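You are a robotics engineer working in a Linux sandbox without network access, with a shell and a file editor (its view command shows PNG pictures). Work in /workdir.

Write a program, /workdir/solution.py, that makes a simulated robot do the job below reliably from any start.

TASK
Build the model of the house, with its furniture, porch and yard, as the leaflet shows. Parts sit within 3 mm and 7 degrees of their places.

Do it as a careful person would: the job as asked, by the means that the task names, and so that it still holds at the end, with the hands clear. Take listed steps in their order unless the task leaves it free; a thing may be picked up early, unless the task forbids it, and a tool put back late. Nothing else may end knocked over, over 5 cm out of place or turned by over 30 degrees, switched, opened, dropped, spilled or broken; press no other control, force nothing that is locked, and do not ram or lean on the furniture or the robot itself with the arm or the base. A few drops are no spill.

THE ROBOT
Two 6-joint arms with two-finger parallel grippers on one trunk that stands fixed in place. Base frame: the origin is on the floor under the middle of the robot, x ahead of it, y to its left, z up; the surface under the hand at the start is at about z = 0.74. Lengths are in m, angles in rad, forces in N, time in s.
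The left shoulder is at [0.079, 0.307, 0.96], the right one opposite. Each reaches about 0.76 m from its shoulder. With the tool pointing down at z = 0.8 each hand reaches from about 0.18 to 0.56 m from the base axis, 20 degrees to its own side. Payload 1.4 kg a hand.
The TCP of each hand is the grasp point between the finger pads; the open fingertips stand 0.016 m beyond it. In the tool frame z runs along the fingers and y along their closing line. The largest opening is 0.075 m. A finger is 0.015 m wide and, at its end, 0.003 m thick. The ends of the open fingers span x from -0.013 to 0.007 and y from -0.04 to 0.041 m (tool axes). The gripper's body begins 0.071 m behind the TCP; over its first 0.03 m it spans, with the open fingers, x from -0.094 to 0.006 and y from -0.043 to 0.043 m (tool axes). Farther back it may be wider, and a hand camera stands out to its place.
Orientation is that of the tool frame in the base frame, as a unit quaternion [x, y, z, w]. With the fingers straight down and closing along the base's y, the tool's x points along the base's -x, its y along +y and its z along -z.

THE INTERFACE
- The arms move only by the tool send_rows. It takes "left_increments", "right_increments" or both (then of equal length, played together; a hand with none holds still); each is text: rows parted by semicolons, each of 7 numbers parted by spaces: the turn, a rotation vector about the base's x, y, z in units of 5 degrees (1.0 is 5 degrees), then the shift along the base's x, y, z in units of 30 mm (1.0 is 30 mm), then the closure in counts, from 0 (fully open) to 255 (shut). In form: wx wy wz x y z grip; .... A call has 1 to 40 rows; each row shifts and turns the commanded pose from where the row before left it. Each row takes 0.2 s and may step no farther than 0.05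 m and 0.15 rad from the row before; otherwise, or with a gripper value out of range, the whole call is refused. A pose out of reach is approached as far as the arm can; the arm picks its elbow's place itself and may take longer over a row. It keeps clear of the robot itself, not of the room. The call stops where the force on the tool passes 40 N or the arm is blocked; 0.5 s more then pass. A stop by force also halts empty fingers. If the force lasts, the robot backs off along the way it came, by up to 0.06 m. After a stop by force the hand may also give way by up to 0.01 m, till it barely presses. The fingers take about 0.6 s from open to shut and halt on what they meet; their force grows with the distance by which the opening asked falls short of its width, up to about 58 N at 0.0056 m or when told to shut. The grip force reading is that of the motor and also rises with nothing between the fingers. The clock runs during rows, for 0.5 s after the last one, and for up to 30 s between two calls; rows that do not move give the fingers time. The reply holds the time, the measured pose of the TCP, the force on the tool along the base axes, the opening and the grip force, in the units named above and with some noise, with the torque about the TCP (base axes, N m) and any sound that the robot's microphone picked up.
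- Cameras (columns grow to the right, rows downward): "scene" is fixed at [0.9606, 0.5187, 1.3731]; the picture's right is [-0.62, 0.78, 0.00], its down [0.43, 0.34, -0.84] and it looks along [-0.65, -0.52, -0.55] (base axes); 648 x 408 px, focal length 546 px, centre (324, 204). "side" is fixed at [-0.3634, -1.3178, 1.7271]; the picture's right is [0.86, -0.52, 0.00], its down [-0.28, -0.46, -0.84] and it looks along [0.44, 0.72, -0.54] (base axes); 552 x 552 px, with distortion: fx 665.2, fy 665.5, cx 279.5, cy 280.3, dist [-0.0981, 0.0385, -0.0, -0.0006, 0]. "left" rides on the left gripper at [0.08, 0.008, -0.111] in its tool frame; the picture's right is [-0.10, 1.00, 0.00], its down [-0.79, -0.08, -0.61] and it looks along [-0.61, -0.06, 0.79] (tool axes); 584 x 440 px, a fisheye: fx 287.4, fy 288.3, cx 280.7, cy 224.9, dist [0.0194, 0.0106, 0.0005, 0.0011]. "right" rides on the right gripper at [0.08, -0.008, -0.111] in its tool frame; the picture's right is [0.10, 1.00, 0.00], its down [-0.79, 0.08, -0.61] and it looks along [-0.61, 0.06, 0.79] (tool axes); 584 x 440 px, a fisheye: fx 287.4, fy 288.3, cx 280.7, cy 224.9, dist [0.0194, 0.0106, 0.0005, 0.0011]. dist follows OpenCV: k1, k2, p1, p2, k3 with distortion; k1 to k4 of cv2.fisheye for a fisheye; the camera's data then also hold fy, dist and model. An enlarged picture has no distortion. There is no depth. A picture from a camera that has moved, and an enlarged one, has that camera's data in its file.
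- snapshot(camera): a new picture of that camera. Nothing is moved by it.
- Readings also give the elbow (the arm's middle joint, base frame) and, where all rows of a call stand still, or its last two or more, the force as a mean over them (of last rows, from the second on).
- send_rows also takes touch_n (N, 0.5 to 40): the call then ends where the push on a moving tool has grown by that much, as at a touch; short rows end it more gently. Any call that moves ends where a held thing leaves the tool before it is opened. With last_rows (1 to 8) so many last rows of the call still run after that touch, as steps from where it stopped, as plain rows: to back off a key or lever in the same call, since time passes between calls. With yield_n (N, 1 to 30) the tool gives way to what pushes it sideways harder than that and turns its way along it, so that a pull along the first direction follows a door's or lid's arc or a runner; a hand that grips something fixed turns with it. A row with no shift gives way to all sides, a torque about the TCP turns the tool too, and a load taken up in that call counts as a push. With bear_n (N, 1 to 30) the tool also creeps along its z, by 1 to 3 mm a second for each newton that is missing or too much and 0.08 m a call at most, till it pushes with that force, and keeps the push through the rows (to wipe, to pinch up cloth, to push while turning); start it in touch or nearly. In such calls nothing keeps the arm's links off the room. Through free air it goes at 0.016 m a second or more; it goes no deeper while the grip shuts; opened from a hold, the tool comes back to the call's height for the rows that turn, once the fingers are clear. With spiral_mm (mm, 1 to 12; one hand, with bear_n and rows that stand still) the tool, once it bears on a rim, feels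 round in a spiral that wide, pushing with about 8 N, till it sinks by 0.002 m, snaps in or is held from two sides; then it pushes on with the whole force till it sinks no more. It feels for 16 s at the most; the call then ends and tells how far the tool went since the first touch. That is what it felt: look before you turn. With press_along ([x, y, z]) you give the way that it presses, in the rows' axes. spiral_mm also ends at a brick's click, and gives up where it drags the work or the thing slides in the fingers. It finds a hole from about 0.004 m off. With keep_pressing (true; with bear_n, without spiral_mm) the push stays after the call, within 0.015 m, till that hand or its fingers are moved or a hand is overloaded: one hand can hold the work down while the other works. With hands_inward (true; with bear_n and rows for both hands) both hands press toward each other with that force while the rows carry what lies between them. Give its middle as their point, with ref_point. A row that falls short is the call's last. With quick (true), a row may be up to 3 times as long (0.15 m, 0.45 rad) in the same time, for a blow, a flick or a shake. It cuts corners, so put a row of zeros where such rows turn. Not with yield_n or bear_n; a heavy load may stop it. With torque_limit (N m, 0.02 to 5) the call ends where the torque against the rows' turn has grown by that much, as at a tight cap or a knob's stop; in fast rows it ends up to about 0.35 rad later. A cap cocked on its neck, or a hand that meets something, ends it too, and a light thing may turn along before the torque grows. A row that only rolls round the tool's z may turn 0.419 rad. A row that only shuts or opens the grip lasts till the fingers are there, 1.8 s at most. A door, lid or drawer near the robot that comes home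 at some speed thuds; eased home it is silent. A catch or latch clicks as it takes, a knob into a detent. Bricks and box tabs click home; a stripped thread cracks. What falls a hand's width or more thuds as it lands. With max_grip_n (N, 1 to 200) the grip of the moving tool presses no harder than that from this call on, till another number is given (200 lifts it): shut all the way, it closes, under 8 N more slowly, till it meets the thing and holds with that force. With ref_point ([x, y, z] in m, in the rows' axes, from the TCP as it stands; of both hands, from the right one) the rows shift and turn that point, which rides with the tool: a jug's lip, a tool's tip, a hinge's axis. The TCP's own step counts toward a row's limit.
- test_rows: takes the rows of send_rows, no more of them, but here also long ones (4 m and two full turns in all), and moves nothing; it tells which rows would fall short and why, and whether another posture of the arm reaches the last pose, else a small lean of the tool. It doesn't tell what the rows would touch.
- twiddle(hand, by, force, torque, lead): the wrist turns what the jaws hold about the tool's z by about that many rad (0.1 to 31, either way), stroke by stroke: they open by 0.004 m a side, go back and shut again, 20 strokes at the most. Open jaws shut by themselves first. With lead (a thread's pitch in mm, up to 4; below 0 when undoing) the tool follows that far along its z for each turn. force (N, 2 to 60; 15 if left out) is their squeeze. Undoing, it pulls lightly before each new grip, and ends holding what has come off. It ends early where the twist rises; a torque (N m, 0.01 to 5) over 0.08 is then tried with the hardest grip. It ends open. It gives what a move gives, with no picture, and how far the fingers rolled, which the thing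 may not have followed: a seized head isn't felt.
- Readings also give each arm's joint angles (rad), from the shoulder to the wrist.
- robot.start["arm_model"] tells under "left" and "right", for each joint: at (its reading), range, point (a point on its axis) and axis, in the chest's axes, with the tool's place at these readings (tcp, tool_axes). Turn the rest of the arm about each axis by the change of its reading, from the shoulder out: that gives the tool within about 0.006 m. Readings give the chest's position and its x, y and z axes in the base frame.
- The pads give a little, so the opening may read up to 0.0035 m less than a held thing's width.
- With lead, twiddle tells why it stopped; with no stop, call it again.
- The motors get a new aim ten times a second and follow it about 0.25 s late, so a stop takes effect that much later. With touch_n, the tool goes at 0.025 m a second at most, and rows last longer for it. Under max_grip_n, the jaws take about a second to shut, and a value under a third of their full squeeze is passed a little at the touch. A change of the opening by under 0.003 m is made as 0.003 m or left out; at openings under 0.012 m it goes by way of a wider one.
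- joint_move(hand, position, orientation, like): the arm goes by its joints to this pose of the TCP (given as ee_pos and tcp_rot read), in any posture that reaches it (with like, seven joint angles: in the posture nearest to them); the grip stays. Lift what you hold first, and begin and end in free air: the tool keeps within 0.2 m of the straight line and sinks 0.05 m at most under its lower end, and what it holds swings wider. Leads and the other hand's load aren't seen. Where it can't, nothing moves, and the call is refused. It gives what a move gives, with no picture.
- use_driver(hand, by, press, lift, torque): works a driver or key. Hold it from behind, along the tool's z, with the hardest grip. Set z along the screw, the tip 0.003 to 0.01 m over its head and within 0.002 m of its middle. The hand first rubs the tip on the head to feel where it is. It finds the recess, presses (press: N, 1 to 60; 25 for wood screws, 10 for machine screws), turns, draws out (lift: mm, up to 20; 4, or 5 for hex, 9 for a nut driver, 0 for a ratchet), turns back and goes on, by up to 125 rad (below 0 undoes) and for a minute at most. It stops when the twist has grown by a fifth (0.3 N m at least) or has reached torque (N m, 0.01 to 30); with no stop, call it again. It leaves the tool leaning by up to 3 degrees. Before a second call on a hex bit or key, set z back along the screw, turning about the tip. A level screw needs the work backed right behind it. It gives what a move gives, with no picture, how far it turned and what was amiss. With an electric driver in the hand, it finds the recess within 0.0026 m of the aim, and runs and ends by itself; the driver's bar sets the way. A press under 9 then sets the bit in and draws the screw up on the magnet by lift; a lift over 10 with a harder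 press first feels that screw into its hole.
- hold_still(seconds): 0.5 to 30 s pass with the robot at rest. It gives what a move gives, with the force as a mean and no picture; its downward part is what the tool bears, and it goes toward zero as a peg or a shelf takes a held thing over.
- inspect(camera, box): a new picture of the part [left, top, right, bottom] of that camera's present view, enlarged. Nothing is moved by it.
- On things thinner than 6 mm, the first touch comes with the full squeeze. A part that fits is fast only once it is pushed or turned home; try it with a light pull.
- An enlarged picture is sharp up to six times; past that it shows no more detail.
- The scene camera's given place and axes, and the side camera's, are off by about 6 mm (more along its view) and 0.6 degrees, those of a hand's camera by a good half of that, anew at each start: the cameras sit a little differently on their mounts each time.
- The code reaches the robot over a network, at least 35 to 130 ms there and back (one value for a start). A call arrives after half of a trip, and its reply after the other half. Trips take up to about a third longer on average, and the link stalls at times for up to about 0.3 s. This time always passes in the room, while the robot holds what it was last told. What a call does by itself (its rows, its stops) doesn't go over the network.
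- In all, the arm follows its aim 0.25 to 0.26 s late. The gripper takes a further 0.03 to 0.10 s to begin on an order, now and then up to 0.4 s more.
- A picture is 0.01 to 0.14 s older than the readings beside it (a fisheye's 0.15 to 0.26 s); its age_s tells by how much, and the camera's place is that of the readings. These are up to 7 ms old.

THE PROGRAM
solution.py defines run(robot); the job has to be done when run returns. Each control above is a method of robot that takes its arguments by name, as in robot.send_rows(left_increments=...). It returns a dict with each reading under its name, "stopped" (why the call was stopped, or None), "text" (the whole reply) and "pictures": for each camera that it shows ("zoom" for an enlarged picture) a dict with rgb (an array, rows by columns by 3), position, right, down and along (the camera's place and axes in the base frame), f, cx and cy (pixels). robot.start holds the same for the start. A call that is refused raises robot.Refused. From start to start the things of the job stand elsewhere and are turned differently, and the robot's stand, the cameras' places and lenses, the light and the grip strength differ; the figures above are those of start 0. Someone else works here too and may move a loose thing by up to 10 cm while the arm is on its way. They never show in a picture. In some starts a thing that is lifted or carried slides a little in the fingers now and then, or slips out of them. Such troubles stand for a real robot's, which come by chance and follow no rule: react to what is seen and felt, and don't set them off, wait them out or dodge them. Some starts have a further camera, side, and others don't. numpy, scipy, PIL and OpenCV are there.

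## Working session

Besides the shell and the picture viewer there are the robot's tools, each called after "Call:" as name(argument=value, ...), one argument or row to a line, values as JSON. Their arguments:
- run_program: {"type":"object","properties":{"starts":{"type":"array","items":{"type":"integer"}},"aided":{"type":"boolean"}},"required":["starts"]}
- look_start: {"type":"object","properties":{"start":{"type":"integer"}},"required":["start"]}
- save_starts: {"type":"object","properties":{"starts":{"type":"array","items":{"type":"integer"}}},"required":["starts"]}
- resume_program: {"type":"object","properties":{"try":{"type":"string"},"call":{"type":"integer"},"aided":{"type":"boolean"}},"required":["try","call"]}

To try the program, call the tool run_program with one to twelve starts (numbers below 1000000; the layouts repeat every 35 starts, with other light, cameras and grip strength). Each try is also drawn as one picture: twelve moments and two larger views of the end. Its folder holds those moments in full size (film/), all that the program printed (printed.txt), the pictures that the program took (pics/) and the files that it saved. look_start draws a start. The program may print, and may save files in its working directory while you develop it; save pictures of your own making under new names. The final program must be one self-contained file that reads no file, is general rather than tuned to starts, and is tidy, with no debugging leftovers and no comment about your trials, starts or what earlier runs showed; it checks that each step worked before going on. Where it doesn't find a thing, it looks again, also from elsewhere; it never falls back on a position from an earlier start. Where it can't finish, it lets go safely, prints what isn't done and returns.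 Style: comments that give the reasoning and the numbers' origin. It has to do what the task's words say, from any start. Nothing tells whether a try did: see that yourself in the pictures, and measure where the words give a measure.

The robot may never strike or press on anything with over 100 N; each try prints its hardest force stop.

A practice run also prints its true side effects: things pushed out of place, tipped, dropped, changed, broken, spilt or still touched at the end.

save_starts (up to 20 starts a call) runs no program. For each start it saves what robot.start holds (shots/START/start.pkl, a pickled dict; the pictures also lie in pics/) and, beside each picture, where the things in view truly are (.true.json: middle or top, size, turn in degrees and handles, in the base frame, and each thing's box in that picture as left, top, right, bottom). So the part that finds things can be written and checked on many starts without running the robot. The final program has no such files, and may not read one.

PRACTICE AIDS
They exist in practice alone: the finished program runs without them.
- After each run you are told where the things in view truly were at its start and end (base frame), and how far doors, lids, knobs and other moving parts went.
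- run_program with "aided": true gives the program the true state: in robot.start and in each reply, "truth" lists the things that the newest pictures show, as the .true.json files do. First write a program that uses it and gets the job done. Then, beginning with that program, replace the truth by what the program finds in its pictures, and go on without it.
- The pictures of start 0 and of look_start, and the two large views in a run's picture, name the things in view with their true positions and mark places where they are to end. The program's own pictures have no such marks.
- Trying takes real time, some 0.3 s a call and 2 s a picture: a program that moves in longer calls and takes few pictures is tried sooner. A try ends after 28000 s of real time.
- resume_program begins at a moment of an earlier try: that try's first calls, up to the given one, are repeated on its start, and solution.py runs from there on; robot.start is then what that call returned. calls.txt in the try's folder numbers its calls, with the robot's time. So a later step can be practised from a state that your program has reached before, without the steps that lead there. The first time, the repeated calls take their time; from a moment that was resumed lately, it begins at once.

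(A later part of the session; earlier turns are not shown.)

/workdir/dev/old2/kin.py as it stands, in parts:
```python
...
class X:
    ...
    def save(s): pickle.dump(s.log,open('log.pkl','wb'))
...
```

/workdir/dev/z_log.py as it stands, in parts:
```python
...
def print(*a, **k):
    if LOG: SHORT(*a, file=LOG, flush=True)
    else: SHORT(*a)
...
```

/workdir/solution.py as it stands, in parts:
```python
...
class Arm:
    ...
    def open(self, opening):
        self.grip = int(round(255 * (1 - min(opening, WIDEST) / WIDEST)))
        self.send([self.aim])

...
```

View /workdir/v/ends.png

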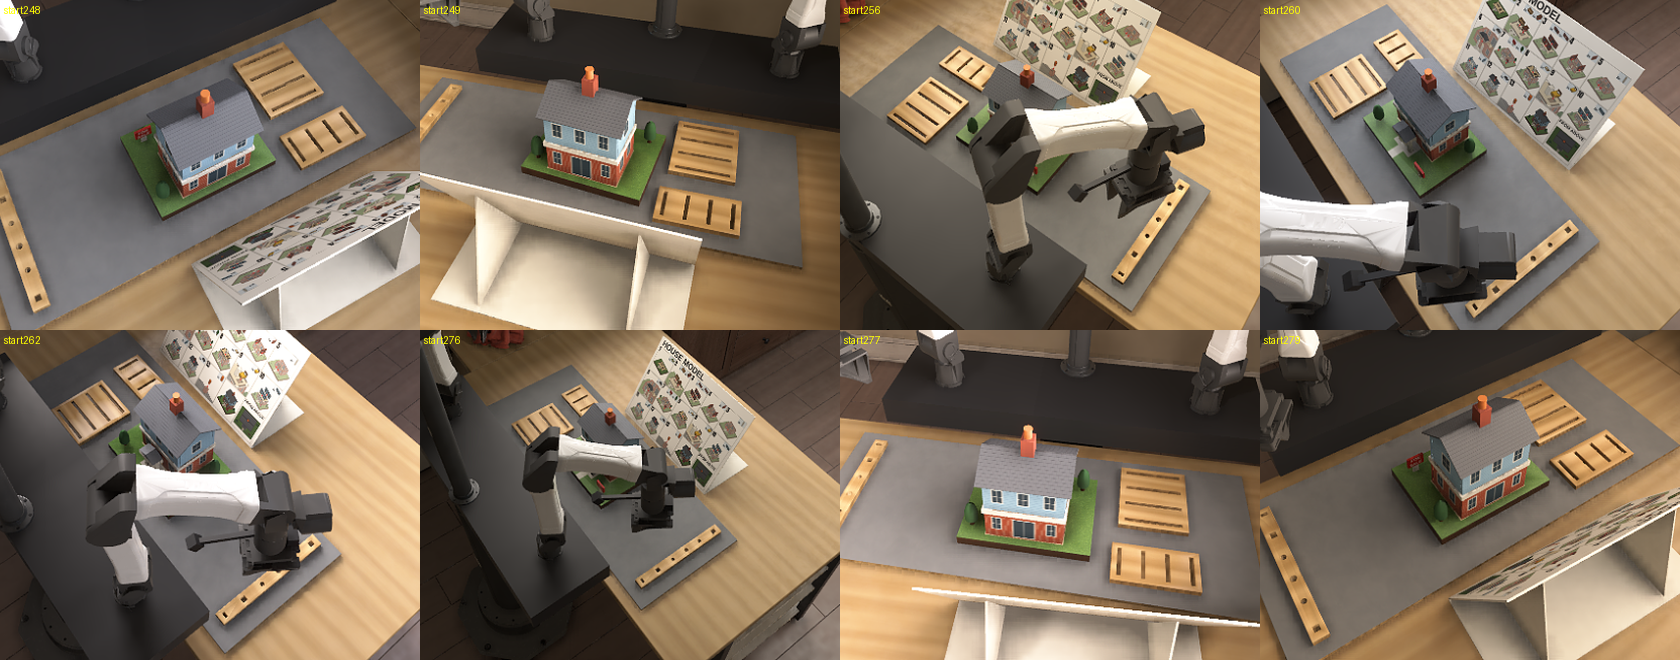

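```bash
cd /workdir; cmp solution.py dev/final1.py && echo same; wc solution.py; ls; free -g
```

```text
same
  2674  19109 147493 solution.py
dev
pics
runs
shots
solution.py
start0
v
               total        used        free      shared  buff/cache   available
Mem:               3           0           3           0           0           3
Swap:              0           0           0
```

Call:
run_program(
  starts=[263,264,266,271,278,252],
)

```text
start 263: the program ran to its end; ended at 2193 s after 945 calls; force stops 0; side effects: none; picture: runs/041_start263/film.png
truly, at the start (base frame, m): model lawn base middle [0.395, -0.1, 0.76], turned -90.0 degrees; brick doorway wall middle [0.295, 0.15, 0.788], turned -90.0 degrees; long brick wall middle [0.385, 0.15, 0.788], turned -90.0 degrees; short brick wall middle [0.49, 0.085, 0.788], turned 0.0 degrees; short brick wall middle [0.49, 0.175, 0.788], turned 0.0 degrees; long blue wall middle [0.25, 0.15, 0.788], turned -90.0 degrees; long blue wall middle [0.34, 0.15, 0.788], turned -90.0 degrees; short blue wall middle [0.49, 0.13, 0.788], turned 0.0 degrees; short blue wall middle [0.49, 0.22, 0.788], turned 0.0 degrees; tiny dining table middle [0.288, 0.274, 0.764], turned -130.0 degrees; tiny sofa middle [0.372, 0.385, 0.755], turned 90.0 degrees; tiny bed middle [0.306, 0.383, 0.755], turned 131.0 degrees; porch column middle [0.52, -0.49, 0.785], turned -90.0 degrees; porch column middle [0.31, -0.49, 0.785], turned -90.0 degrees; porch roof middle [0.448, 0.31, 0.761], turned -111.0 degrees; model tree middle [0.374, -0.466, 0.782], turned 5.0 degrees
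truly, at the end (base frame, m): model lawn base middle [0.395, -0.1, 0.76], turned -90.0 degrees; brick doorway wall middle [0.371, -0.1, 0.798], turned -90.0 degrees; long brick wall middle [0.475, -0.1, 0.798], turned -90.0 degrees; short brick wall middle [0.423, -0.172, 0.798], turned 0.0 degrees; short brick wall middle [0.423, -0.028, 0.798], turned 0.0 degrees; long blue wall middle [0.476, -0.1, 0.871], turned -90.0 degrees; long blue wall middle [0.372, -0.099, 0.871], turned -90.0 degrees; short blue wall middle [0.424, -0.172, 0.871], turned 0.0 degrees; short blue wall middle [0.424, -0.027, 0.871], turned 0.0 degrees; tiny dining table middle [0.423, -0.132, 0.778], turned 90.0 degrees; tiny sofa middle [0.435, -0.072, 0.778], turned -90.0 degrees; tiny bed middle [0.424, -0.141, 0.851], turned -90.0 degrees; porch column middle [0.343, -0.119, 0.795], turned 0.0 degrees; porch column middle [0.343, -0.081, 0.795], turned 90.0 degrees; porch roof middle [0.342, -0.1, 0.833], turned 90.0 degrees; model tree middle [0.329, 0.0, 0.796], turned 113.0 degrees
The house is built.

start 264: the program ran to its end; ended at 2383 s after 1002 calls; force stops 0; side effects: none; picture: runs/041_start264/film.png
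truly, at the start (base frame, m): model lawn base middle [0.367, -0.028, 0.76], turned 175.0 degrees; brick doorway wall middle [0.245, 0.2, 0.788], turned -90.0 degrees; long brick wall middle [0.335, 0.2, 0.788], turned -90.0 degrees; short brick wall middle [0.44, 0.135, 0.788], turned 0.0 degrees; short brick wall middle [0.44, 0.225, 0.788], turned 0.0 degrees; long blue wall middle [0.2, 0.2, 0.788], turned -90.0 degrees; long blue wall middle [0.29, 0.2, 0.788], turned -90.0 degrees; short blue wall middle [0.44, 0.18, 0.788], turned 0.0 degrees; short blue wall middle [0.44, 0.27, 0.788], turned 0.0 degrees; tiny dining table middle [0.215, 0.335, 0.764], turned -90.0 degrees; tiny sofa middle [0.501, 0.434, 0.752], turned 173.0 degrees; tiny bed middle [0.409, 0.387, 0.764], turned -156.0 degrees; porch column middle [0.47, -0.44, 0.785], turned -90.0 degrees; porch column middle [0.26, -0.44, 0.785], turned -90.0 degrees; porch roof middle [0.488, 0.348, 0.761], turned -153.0 degrees; model tree middle [0.309, -0.408, 0.782], turned 80.0 degrees
truly, at the end (base frame, m): model lawn base middle [0.367, -0.028, 0.76], turned 175.0 degrees; brick doorway wall middle [0.369, -0.004, 0.798], turned -4.0 degrees; long brick wall middle [0.361, -0.108, 0.798], turned -4.0 degrees; short brick wall middle [0.293, -0.051, 0.798], turned -94.0 degrees; short brick wall middle [0.437, -0.062, 0.798], turned -94.0 degrees; long blue wall middle [0.36, -0.108, 0.871], turned 176.0 degrees; long blue wall middle [0.368, -0.004, 0.871], turned -4.0 degrees; short blue wall middle [0.292, -0.051, 0.871], turned -94.0 degrees; short blue wall middle [0.436, -0.061, 0.871], turned -94.0 degrees; tiny dining table middle [0.333, -0.053, 0.778], turned 175.0 degrees; tiny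 sofa middle [0.392, -0.07, 0.778], turned 175.0 degrees; tiny bed middle [0.322, -0.054, 0.851], turned 176.0 degrees; porch column middle [0.39, 0.022, 0.795], turned -5.0 degrees; porch column middle [0.352, 0.025, 0.795], turned -5.0 degrees; porch roof middle [0.371, 0.024, 0.833], turned -5.0 degrees; model tree middle [0.472, 0.03, 0.796], turned 80.0 degrees
The house is built.

start 266: the program ran to its end; ended at 2392 s after 965 calls; force stops 0; side effects: none; picture: runs/041_start266/film.png
truly, at the start (base frame, m): model lawn base middle [0.395, -0.1, 0.76], turned -90.0 degrees; brick doorway wall middle [0.295, 0.15, 0.788], turned -90.0 degrees; long brick wall middle [0.385, 0.15, 0.788], turned -90.0 degrees; short brick wall middle [0.49, 0.085, 0.788], turned 0.0 degrees; short brick wall middle [0.49, 0.175, 0.788], turned 0.0 degrees; long blue wall middle [0.25, 0.15, 0.788], turned -90.0 degrees; long blue wall middle [0.34, 0.15, 0.788], turned -90.0 degrees; short blue wall middle [0.49, 0.13, 0.788], turned 0.0 degrees; short blue wall middle [0.49, 0.22, 0.788], turned 0.0 degrees; tiny dining table middle [0.265, 0.285, 0.764], turned -90.0 degrees; tiny sofa middle [0.421, 0.277, 0.764], turned 82.0 degrees; tiny bed middle [0.544, 0.373, 0.755], turned 99.0 degrees; porch column middle [0.52, -0.49, 0.785], turned -90.0 degrees; porch column middle [0.31, -0.49, 0.785], turned -90.0 degrees; porch roof middle [0.317, 0.366, 0.758], turned 85.0 degrees; model tree middle [0.365, -0.49, 0.786], turned -90.0 degrees
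truly, at the end (base frame, m): model lawn base middle [0.395, -0.1, 0.76], turned -90.0 degrees; brick doorway wall middle [0.371, -0.1, 0.798], turned -90.0 degrees; long brick wall middle [0.475, -0.1, 0.798], turned -90.0 degrees; short brick wall middle [0.423, -0.172, 0.798], turned 0.0 degrees; short brick wall middle [0.423, -0.028, 0.798], turned 0.0 degrees; long blue wall middle [0.476, -0.1, 0.871], turned -90.0 degrees; long blue wall middle [0.371, -0.1, 0.871], turned -90.0 degrees; short blue wall middle [0.423, -0.172, 0.871], turned 0.0 degrees; short blue wall middle [0.424, -0.028, 0.871], turned 0.0 degrees; tiny dining table middle [0.423, -0.132, 0.778], turned -90.0 degrees; tiny sofa middle [0.435, -0.072, 0.778], turned -90.0 degrees; tiny bed middle [0.423, -0.142, 0.851], turned -90.0 degrees; porch column middle [0.343, -0.119, 0.795], turned 0.0 degrees; porch column middle [0.343, -0.081, 0.795], turned 0.0 degrees; porch roof middle [0.343, -0.1, 0.833], turned -90.0 degrees; model tree middle [0.329, 0.0, 0.796], turned -43.0 degrees
The house is built.

start 271: the program ran to its end; ended at 2299 s after 948 calls; force stops 0; side effects: none; picture: runs/041_start271/film.png
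truly, at the start (base frame, m): model lawn base middle [0.345, -0.1, 0.76], turned -90.0 degrees; brick doorway wall middle [0.245, 0.15, 0.788], turned -90.0 degrees; long brick wall middle [0.335, 0.15, 0.788], turned -90.0 degrees; short brick wall middle [0.44, 0.085, 0.788], turned 0.0 degrees; short brick wall middle [0.44, 0.175, 0.788], turned 0.0 degrees; long blue wall middle [0.2, 0.15, 0.788], turned -90.0 degrees; long blue wall middle [0.29, 0.15, 0.788], turned -90.0 degrees; short blue wall middle [0.44, 0.13, 0.788], turned 0.0 degrees; short blue wall middle [0.44, 0.22, 0.788], turned 0.0 degrees; tiny dining table middle [0.24, 0.296, 0.764], turned -53.0 degrees; tiny sofa middle [0.34, 0.387, 0.755], turned -64.0 degrees; tiny bed middle [0.438, 0.296, 0.764], turned 6.0 degrees; porch column middle [0.47, -0.49, 0.785], turned -90.0 degrees; porch column middle [0.26, -0.49, 0.785], turned -90.0 degrees; porch roof middle [0.49, 0.419, 0.752], turned -129.0 degrees; model tree middle [0.315, -0.49, 0.786], turned -90.0 degrees
truly, at the end (base frame, m): model lawn base middle [0.345, -0.1, 0.76], turned -90.0 degrees; brick doorway wall middle [0.321, -0.1, 0.798], turned -90.0 degrees; long brick wall middle [0.425, -0.1, 0.798], turned -90.0 degrees; short brick wall middle [0.373, -0.172, 0.798], turned 0.0 degrees; short brick wall middle [0.373, -0.028, 0.798], turned 0.0 degrees; long blue wall middle [0.426, -0.101, 0.871], turned -90.0 degrees; long blue wall middle [0.322, -0.1, 0.871], turned -90.0 degrees; short blue wall middle [0.373, -0.173, 0.871], turned 0.0 degrees; short blue wall middle [0.374, -0.029, 0.871], turned 0.0 degrees; tiny dining table middle [0.373, -0.132, 0.778], turned -90.0 degrees; tiny sofa middle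 [0.385, -0.072, 0.778], turned -90.0 degrees; tiny bed middle [0.374, -0.143, 0.851], turned -90.0 degrees; porch column middle [0.293, -0.119, 0.795], turned 90.0 degrees; porch column middle [0.293, -0.081, 0.795], turned 90.0 degrees; porch roof middle [0.293, -0.1, 0.833], turned 90.0 degrees; model tree middle [0.279, 0.0, 0.796], turned 48.0 degrees
The house is built.

start 278: the program ran to its end; ended at 2601 s after 1030 calls; force stops 0; side effects: none; picture: runs/041_start278/film.png
truly, at the start (base frame, m): model lawn base middle [0.365, -0.078, 0.76], turned 167.0 degrees; brick doorway wall middle [0.245, 0.2, 0.788], turned -90.0 degrees; long brick wall middle [0.335, 0.2, 0.788], turned -90.0 degrees; short brick wall middle [0.44, 0.135, 0.788], turned 0.0 degrees; short brick wall middle [0.44, 0.225, 0.788], turned 0.0 degrees; long blue wall middle [0.2, 0.2, 0.788], turned -90.0 degrees; long blue wall middle [0.29, 0.2, 0.788], turned -90.0 degrees; short blue wall middle [0.44, 0.18, 0.788], turned 0.0 degrees; short blue wall middle [0.44, 0.27, 0.788], turned 0.0 degrees; tiny dining table middle [0.215, 0.335, 0.764], turned -90.0 degrees; tiny sofa middle [0.377, 0.42, 0.755], turned -162.0 degrees; tiny bed middle [0.458, 0.437, 0.755], turned -73.0 degrees; porch column middle [0.47, -0.44, 0.785], turned -90.0 degrees; porch column middle [0.26, -0.44, 0.785], turned -90.0 degrees; porch roof middle [0.296, 0.327, 0.761], turned -116.0 degrees; model tree middle [0.315, -0.44, 0.786], turned -90.0 degrees
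truly, at the end (base frame, m): model lawn base middle [0.365, -0.078, 0.76], turned 167.0 degrees; brick doorway wall middle [0.371, -0.055, 0.798], turned -13.0 degrees; long brick wall middle [0.347, -0.156, 0.798], turned -13.0 degrees; short brick wall middle [0.288, -0.089, 0.798], turned -104.0 degrees; short brick wall middle [0.429, -0.122, 0.798], turned -103.0 degrees; long blue wall middle [0.347, -0.155, 0.871], turned 166.0 degrees; long blue wall middle [0.371, -0.054, 0.871], turned -13.0 degrees; short blue wall middle [0.289, -0.088, 0.871], turned -103.0 degrees; short blue wall middle [0.429, -0.121, 0.871], turned -103.0 degrees; tiny dining table middle [0.327, -0.098, 0.778], turned -13.0 degrees; tiny sofa middle [0.383, -0.124, 0.778], turned 167.0 degrees; porch column middle [0.359, -0.023, 0.795], turned -13.0 degrees; porch roof middle [0.377, -0.028, 0.833], turned 167.0 degrees; model tree middle [0.245, -0.114, 0.796], turned -14.0 degrees; model tree middle [0.478, -0.037, 0.796], turned -34.0 degrees; tiny yard sign middle [0.296, 0.01, 0.787], turned -13.0 degrees
Step 6: the short brick wall is caught on its way down.
Step 18: the right arm stopped: a pose was out of reach.
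The house is built.

start 252: the program ran to its end; ended at 2631 s after 1023 calls; force stops 0; side effects: none; picture: runs/041_start252/film.png
truly, at the start (base frame, m): model lawn base middle [0.345, -0.05, 0.76], turned -90.0 degrees; brick doorway wall middle [0.245, 0.2, 0.788], turned -90.0 degrees; long brick wall middle [0.335, 0.2, 0.788], turned -90.0 degrees; short brick wall middle [0.44, 0.135, 0.788], turned 0.0 degrees; short brick wall middle [0.44, 0.225, 0.788], turned 0.0 degrees; long blue wall middle [0.2, 0.2, 0.788], turned -90.0 degrees; long blue wall middle [0.29, 0.2, 0.788], turned -90.0 degrees; short blue wall middle [0.44, 0.18, 0.788], turned 0.0 degrees; short blue wall middle [0.44, 0.27, 0.788], turned 0.0 degrees; tiny dining table middle [0.244, 0.37, 0.764], turned 25.0 degrees; tiny sofa middle [0.286, 0.441, 0.755], turned 148.0 degrees; tiny bed middle [0.345, 0.343, 0.764], turned 167.0 degrees; porch column middle [0.47, -0.44, 0.785], turned -90.0 degrees; porch column middle [0.26, -0.44, 0.785], turned -90.0 degrees; porch roof middle [0.526, 0.419, 0.752], turned -12.0 degrees; model tree middle [0.315, -0.44, 0.786], turned -90.0 degrees
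truly, at the end (base frame, m): model lawn base middle [0.345, -0.05, 0.76], turned -90.0 degrees; brick doorway wall middle [0.321, -0.05, 0.798], turned -90.0 degrees; long brick wall middle [0.425, -0.051, 0.798], turned -90.0 degrees; short brick wall middle [0.373, -0.122, 0.798], turned 0.0 degrees; short brick wall middle [0.373, 0.022, 0.798], turned 0.0 degrees; long blue wall middle [0.426, -0.05, 0.871], turned -90.0 degrees; long blue wall middle [0.321, -0.049, 0.871], turned -90.0 degrees; short blue wall middle [0.373, -0.122, 0.871], turned 0.0 degrees; short blue wall middle [0.373, 0.023, 0.871], turned 0.0 degrees; tiny dining table middle [0.373, -0.082, 0.778], turned 90.0 degrees; tiny sofa middle [0.385, -0.022, 0.778], turned -90.0 degrees; porch column middle [0.293, -0.069, 0.795], turned 90.0 degrees; porch column middle [0.293, -0.031, 0.795], turned 0.0 degrees; porch roof middle [0.293, -0.051, 0.833], turned -90.0 degrees; model tree middle [0.407, -0.158, 0.796], turned -159.0 degrees; model tree middle [0.279, 0.05, 0.796], turned 59.0 degrees
Step 2: the left arm stopped: a pose was out of reach.
The house is built.
```

```bash
cd /workdir/dev; cat ends.py; python3 ends.py 041; ls ../runs/041_start263 ../runs/041_start263/film
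```

```text
import sys, glob
from PIL import Image, ImageDraw
ds = sorted(glob.glob('/workdir/runs/%s_start*' % sys.argv[1]))
W, H = 420, 330
sheet = Image.new('RGB', (W*4, H*((len(ds)+3)//4)))
for i, d in enumerate(ds):
    im = Image.open(sorted(glob.glob(d+'/film/*.png'))[-1]).convert('RGB')
    w, h = im.size
    im = im.crop((int(w*.2), int(h*.2), int(w*.85), int(h*1.0))).resize((W, H), Image.LANCZOS)
    ImageDraw.Draw(im).text((4, 4), d.split('_')[-1], fill='yellow')
    sheet.paste(im, (W*(i%4), H*(i//4)))
sheet.save('/workdir/v/ends.png')
../runs/041_start263:
calls.txt
film
film.png
pics
printed.txt
solution.py

../runs/041_start263/film:
00_0s.png
01_53s.png
02_92s.png
03_168s.png
04_341s.png
05_534s.png
06_738s.png
07_1026s.png
08_1269s.png
09_1569s.png
10_1840s.png
11_2193s.png
```

View /workdir/v/ends.png

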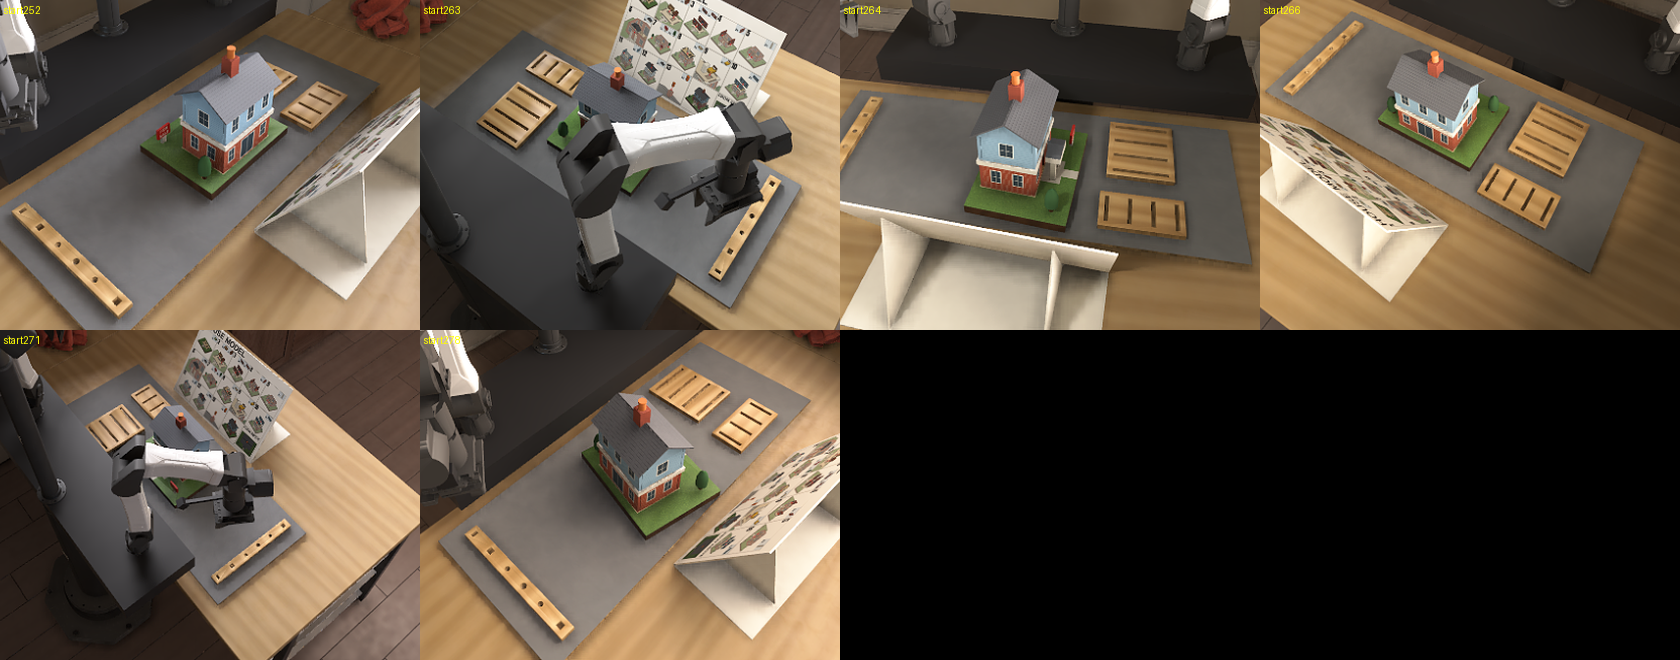

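```bash
cd /workdir/dev; cat > m41.py <<'EOF'
import re, numpy as np
T = {
263:"""model lawn base middle [0.395, -0.1, 0.76], turned -90.0 degrees; brick doorway wall middle [0.371, -0.1, 0.798], turned -90.0 degrees; long brick wall middle [0.475, -0.1, 0.798], turned -90.0 degrees; short brick wall middle [0.423, -0.172, 0.798], turned 0.0 degrees; short brick wall middle [0.423, -0.028, 0.798], turned 0.0 degrees; long blue wall middle [0.476, -0.1, 0.871], turned -90.0 degrees; long blue wall middle [0.372, -0.099, 0.871], turned -90.0 degrees; short blue wall middle [0.424, -0.172, 0.871], turned 0.0 degrees; short blue wall middle [0.424, -0.027, 0.871], turned 0.0 degrees; tiny dining table middle [0.423, -0.132, 0.778], turned 90.0 degrees; tiny sofa middle [0.435, -0.072, 0.778], turned -90.0 degrees; tiny bed middle [0.424, -0.141, 0.851], turned -90.0 degrees; porch column middle [0.343, -0.119, 0.795], turned 0.0 degrees; porch column middle [0.343, -0.081, 0.795], turned 90.0 degrees; porch roof middle [0.342, -0.1, 0.833], turned 90.0 degrees; model tree middle [0.329, 0.0, 0.796], turned 113.0 degrees""",
264:"""model lawn base middle [0.367, -0.028, 0.76], turned 175.0 degrees; brick doorway wall middle [0.369, -0.004, 0.798], turned -4.0 degrees; long brick wall middle [0.361, -0.108, 0.798], turned -4.0 degrees; short brick wall middle [0.293, -0.051, 0.798], turned -94.0 degrees; short brick wall middle [0.437, -0.062, 0.798], turned -94.0 degrees; long blue wall middle [0.36, -0.108, 0.871], turned 176.0 degrees; long blue wall middle [0.368, -0.004, 0.871], turned -4.0 degrees; short blue wall middle [0.292, -0.051, 0.871], turned -94.0 degrees; short blue wall middle [0.436, -0.061, 0.871], turned -94.0 degrees; tiny dining table middle [0.333, -0.053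, 0.778], turned 175.0 degrees; tiny sofa middle [0.392, -0.07, 0.778], turned 175.0 degrees; tiny bed middle [0.322, -0.054, 0.851], turned 176.0 degrees; porch column middle [0.39, 0.022, 0.795], turned -5.0 degrees; porch column middle [0.352, 0.025, 0.795], turned -5.0 degrees; porch roof middle [0.371, 0.024, 0.833], turned -5.0 degrees; model tree middle [0.472, 0.03, 0.796], turned 80.0 degrees""",
266:"""model lawn base middle [0.395, -0.1, 0.76], turned -90.0 degrees; brick doorway wall middle [0.371, -0.1, 0.798], turned -90.0 degrees; long brick wall middle [0.475, -0.1, 0.798], turned -90.0 degrees; short brick wall middle [0.423, -0.172, 0.798], turned 0.0 degrees; short brick wall middle [0.423, -0.028, 0.798], turned 0.0 degrees; long blue wall middle [0.476, -0.1, 0.871], turned -90.0 degrees; long blue wall middle [0.371, -0.1, 0.871], turned -90.0 degrees; short blue wall middle [0.423, -0.172, 0.871], turned 0.0 degrees; short blue wall middle [0.424, -0.028, 0.871], turned 0.0 degrees; tiny dining table middle [0.423, -0.132, 0.778], turned -90.0 degrees; tiny sofa middle [0.435, -0.072, 0.778], turned -90.0 degrees; tiny bed middle [0.423, -0.142, 0.851], turned -90.0 degrees; porch column middle [0.343, -0.119, 0.795], turned 0.0 degrees; porch column middle [0.343, -0.081, 0.795], turned 0.0 degrees; porch roof middle [0.343, -0.1, 0.833], turned -90.0 degrees; model tree middle [0.329, 0.0, 0.796], turned -43.0 degrees""",
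271:"""model lawn base middle [0.345, -0.1, 0.76], turned -90.0 degrees; brick doorway wall middle [0.321, -0.1, 0.798], turned -90.0 degrees; long brick wall middle [0.425, -0.1, 0.798], turned -90.0 degrees; short brick wall middle [0.373, -0.172, 0.798], turned 0.0 degrees; short brick wall middle [0.373, -0.028, 0.798], turned 0.0 degrees; long blue wall middle [0.426, -0.101, 0.871], turned -90.0 degrees; long blue wall middle [0.322, -0.1, 0.871], turned -90.0 degrees; short blue wall middle [0.373, -0.173, 0.871], turned 0.0 degrees; short blue wall middle [0.374, -0.029, 0.871], turned 0.0 degrees; tiny dining table middle [0.373, -0.132, 0.778], turned -90.0 degrees; tiny sofa middle [0.385, -0.072, 0.778], turned -90.0 degrees; tiny bed middle [0.374, -0.143, 0.851], turned -90.0 degrees; porch column middle [0.293, -0.119, 0.795], turned 90.0 degrees; porch column middle [0.293, -0.081, 0.795], turned 90.0 degrees; porch roof middle [0.293, -0.1, 0.833], turned 90.0 degrees; model tree middle [0.279, 0.0, 0.796], turned 48.0 degrees""",
278:"""model lawn base middle [0.365, -0.078, 0.76], turned 167.0 degrees; brick doorway wall middle [0.371, -0.055, 0.798], turned -13.0 degrees; long brick wall middle [0.347, -0.156, 0.798], turned -13.0 degrees; short brick wall middle [0.288, -0.089, 0.798], turned -104.0 degrees; short brick wall middle [0.429, -0.122, 0.798], turned -103.0 degrees; long blue wall middle [0.347, -0.155, 0.871], turned 166.0 degrees; long blue wall middle [0.371, -0.054, 0.871], turned -13.0 degrees; short blue wall middle [0.289, -0.088, 0.871], turned -103.0 degrees; short blue wall middle [0.429, -0.121, 0.871], turned -103.0 degrees; tiny dining table middle [0.327, -0.098, 0.778], turned -13.0 degrees; tiny sofa middle [0.383, -0.124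, 0.778], turned 167.0 degrees; porch column middle [0.359, -0.023, 0.795], turned -13.0 degrees; porch roof middle [0.377, -0.028, 0.833], turned 167.0 degrees; model tree middle [0.245, -0.114, 0.796], turned -14.0 degrees; model tree middle [0.478, -0.037, 0.796], turned -34.0 degrees; tiny yard sign middle [0.296, 0.01, 0.787], turned -13.0 degrees""",
252:"""model lawn base middle [0.345, -0.05, 0.76], turned -90.0 degrees; brick doorway wall middle [0.321, -0.05, 0.798], turned -90.0 degrees; long brick wall middle [0.425, -0.051, 0.798], turned -90.0 degrees; short brick wall middle [0.373, -0.122, 0.798], turned 0.0 degrees; short brick wall middle [0.373, 0.022, 0.798], turned 0.0 degrees; long blue wall middle [0.426, -0.05, 0.871], turned -90.0 degrees; long blue wall middle [0.321, -0.049, 0.871], turned -90.0 degrees; short blue wall middle [0.373, -0.122, 0.871], turned 0.0 degrees; short blue wall middle [0.373, 0.023, 0.871], turned 0.0 degrees; tiny dining table middle [0.373, -0.082, 0.778], turned 90.0 degrees; tiny sofa middle [0.385, -0.022, 0.778], turned -90.0 degrees; porch column middle [0.293, -0.069, 0.795], turned 90.0 degrees; porch column middle [0.293, -0.031, 0.795], turned 0.0 degrees; porch roof middle [0.293, -0.051, 0.833], turned -90.0 degrees; model tree middle [0.407, -0.158, 0.796], turned -159.0 degrees; model tree middle [0.279, 0.05, 0.796], turned 59.0 degrees"""}
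SEAT = {'brick doorway wall':[(0,-24,798)],'long brick wall':[(0,80,798)],'short brick wall':[(72,28,798),(-72,28,798)],
 'long blue wall':[(0,-24,871),(0,80,871)],'short blue wall':[(72,28,871),(-72,28,871)],'tiny dining table':[(32,28,778)],'tiny sofa':[(-28,40,778)],
 'tiny bed':[(42,28,851)],'porch column':[(19,-52,795),(-19,-52,795)],'porch roof':[(0,-52,833)],'model tree':[(-100,-66,796),(108,62,796)],'tiny yard sign':[(88,-70,787)]}
for s,t in T.items():
    it=[(m[0].strip(),np.array(eval(m[1]))*1000,float(m[2])) for m in re.findall(r'([a-z ]+) middle (\[.*?\]), turned (\S+)',t)]
    _,p0,a0=it[0]; c,n=np.cos(np.radians(a0)),np.sin(np.radians(a0)); R=np.array([[c,-n],[n,c]])
    out=[]
    for name,p,a in it[1:]:
        l=np.r_[R.T@(p-p0)[:2],p[2]]
        e=min(np.linalg.norm(l-np.array(q)) for q in SEAT[name])
        da=0 if name=='model tree' else abs((a-a0+45)%90-45)
        out.append((e,da,name))
    print(s,'worst %.1f mm (%s)'%(max(out)[0],max(out)[2]),'worst turn %.0f deg'%max(o[1] for o in out), len(out),'parts')
EOF
python3 m41.py; cat ../runs/041_start278/printed.txt; cat ../runs/041_start252/printed.txt
```

```text
263 worst 1.4 mm (short blue wall) worst turn 0 deg 15 parts
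264 worst 1.9 mm (tiny bed) worst turn 1 deg 15 parts
266 worst 1.0 mm (short blue wall) worst turn 0 deg 15 parts
271 worst 1.4 mm (long blue wall) worst turn 0 deg 15 parts
278 worst 1.2 mm (short blue wall) worst turn 1 deg 15 parts
252 worst 1.0 mm (long brick wall) worst turn 0 deg 15 parts
Step 6: the short brick wall is caught on its way down.
Step 18: the right arm stopped: a pose was out of reach.
The house is built.
Step 2: the left arm stopped: a pose was out of reach.
The house is built.
```

View /workdir/runs/041_start263/film.png

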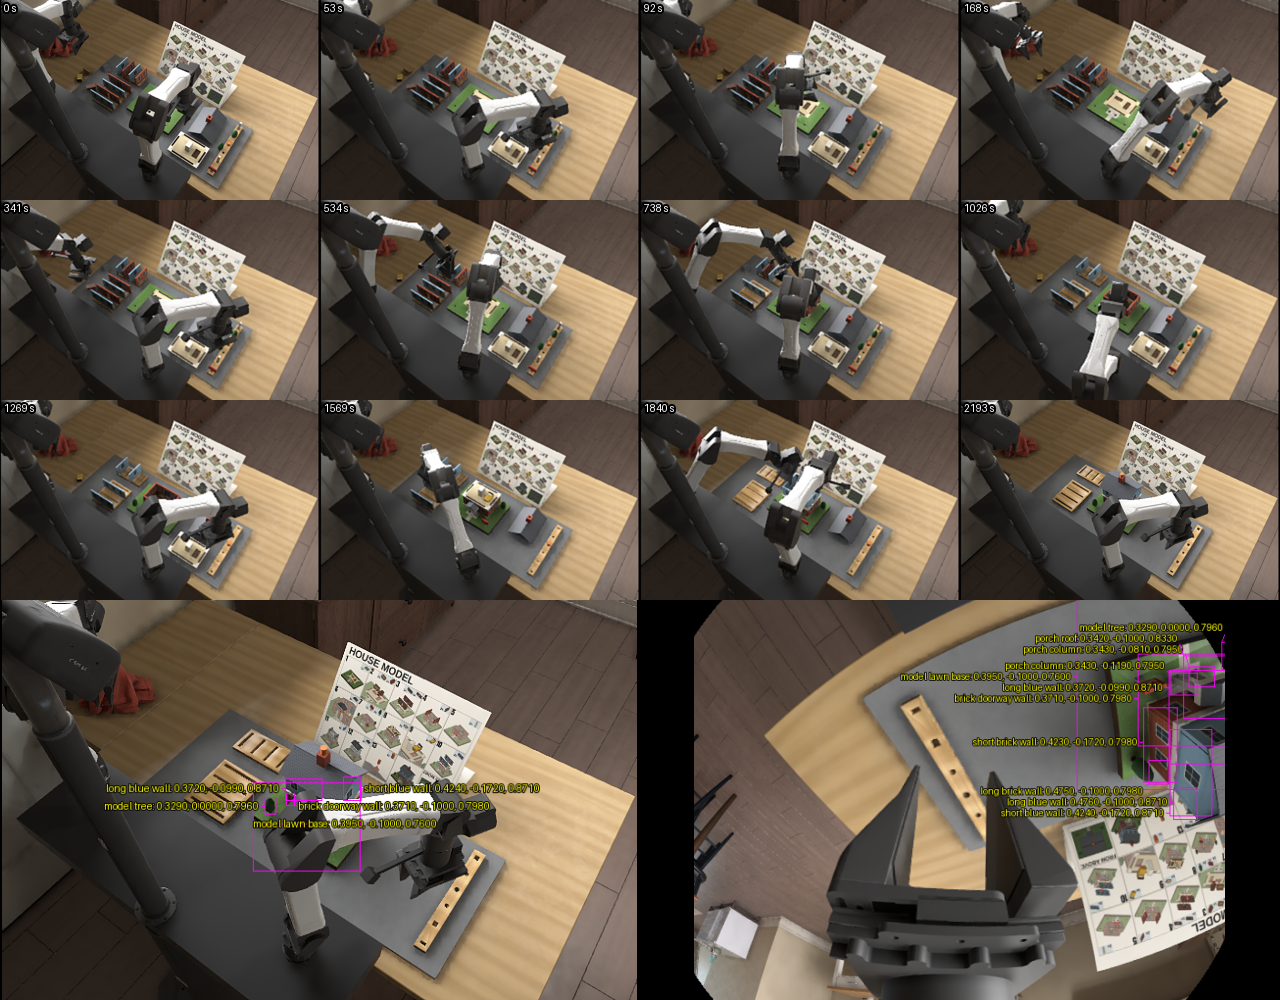

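View /workdir/runs/041_start271/film.png

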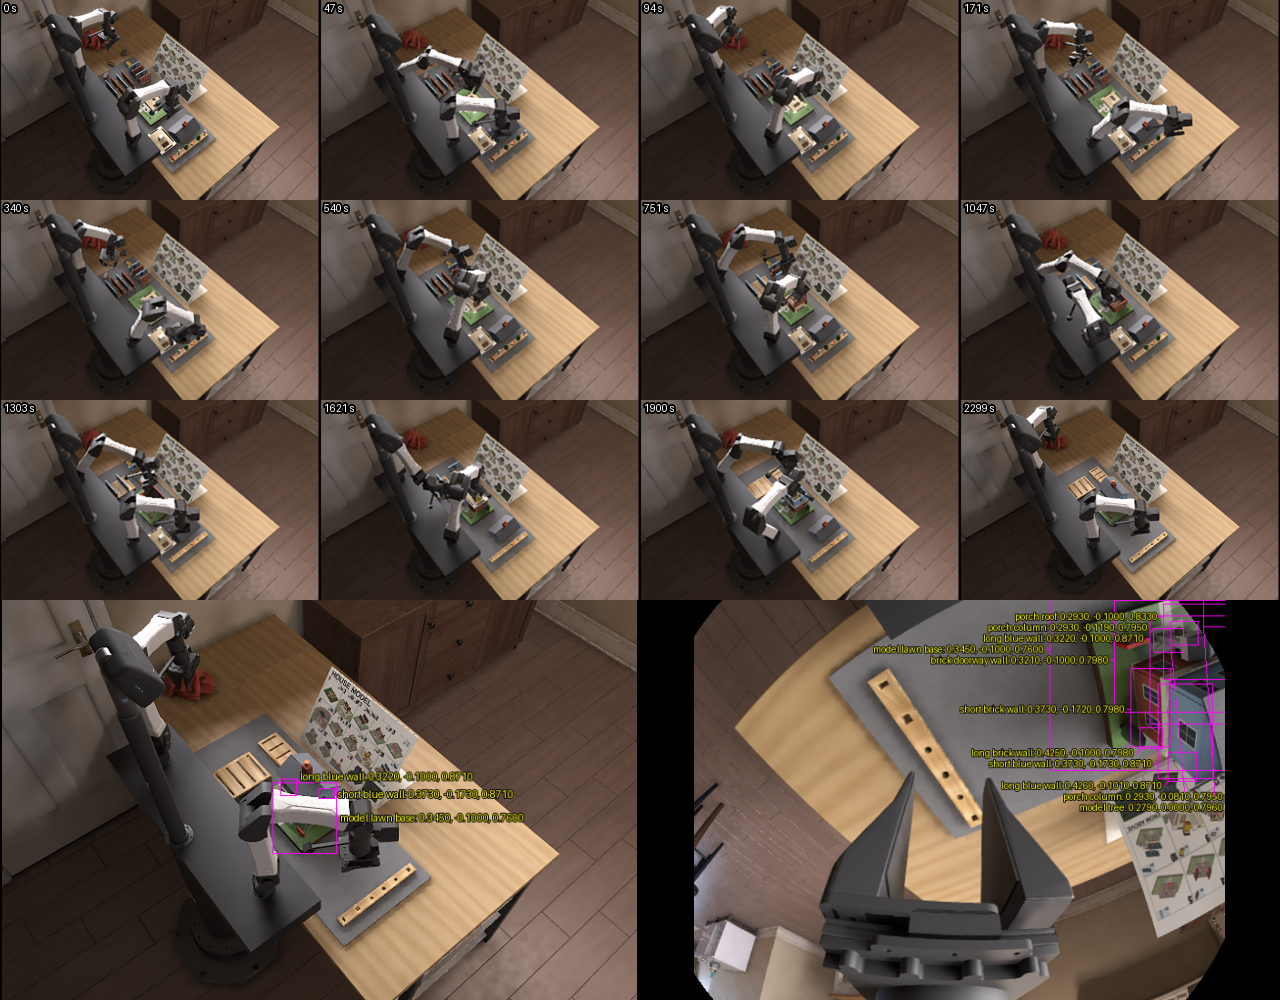

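```bash
cd /workdir; for s in 263 264 266 271 278 252; do ls runs/041_start$s/pics | grep png | tail -6 | tr '\n' ' '; echo; done
```

```text
986_zoom.png 987_zoom.png 992_zoom.png 993_zoom.png 996_left.png 998_left.png 
987_zoom.png 988_zoom.png 993_right.png 994_zoom.png 995_zoom.png 999_zoom.png 
972_right.png 974_right.png 978_left.png 982_left.png 986_left.png 989_zoom.png 
982_zoom.png 985_right.png 987_right.png 991_left.png 996_left.png 999_left.png 
976_zoom.png 978_zoom.png 982_zoom.png 985_right.png 998_right.png 999_zoom.png 
982_right.png 983_zoom.png 984_zoom.png 993_right.png 994_zoom.png 999_right.png 
```

View /workdir/v/mos.png

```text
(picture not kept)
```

```bash
cd /workdir; cat > dev/last41.py <<'EOF'
import glob, os
from PIL import Image, ImageDraw
W,H=330,250
starts=[263,264,266,271,278,252]
sheet=Image.new('RGB',(W*6,H*len(starts)))
for r,s in enumerate(starts):
    fs=sorted(glob.glob(f'runs/041_start{s}/pics/*.png'),key=lambda f:int(os.path.basename(f).split('_')[0]))[-6:]
    for c,f in enumerate(fs):
        im=Image.open(f).convert('RGB'); im.thumbnail((W,H),Image.LANCZOS)
        ImageDraw.Draw(im).text((3,3),f'{s} {os.path.basename(f)}',fill='yellow')
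        sheet.paste(im,(c*W,r*H))
sheet.save('v/last41.png')
EOF
python3 dev/last41.py; grep -n -E "open\(|pickle|truth|aided|imwrite|\.save\(|np\.load" solution.py | head; cmp solution.py runs/041_start252/solution.py && cmp solution.py runs/040_start276/solution.py && echo unchanged; cat runs/040_start*/printed.txt
```

```text
607:    """A part of the robot where its controller believes it to be, which can be centimetres off the truth."""
882:    def open(self, opening):
1980:                arm.open(opening)
2232:        arm.open(self.roomiest(arm, [arm.hand.T], arm.opening + MM + LEAVE_GAP * np.array([3, 2, 1.5, 1]), obstacles))
2245:        arm.open(opening)
2275:            arm.open(max(width + TAKE_GAP, arm.opening + LEAVE_GAP))
unchanged
Step 14: the bed sits askew in the fingers.
The house is built.
The house is built.
The house is built.
Step 5: no grasp brings the short brick wall to its place.
Step 5: no grasp brings the short brick wall to its place.
Step 14: the left arm has no free way.
Step 17: the right arm has no free way.
The house is built.
Step 20: things are not as they were round the place of the chimney pot.
The house is built.
The house is built.
The house is built.
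Step 5: the short brick wall did not go in.
The house is built.
```

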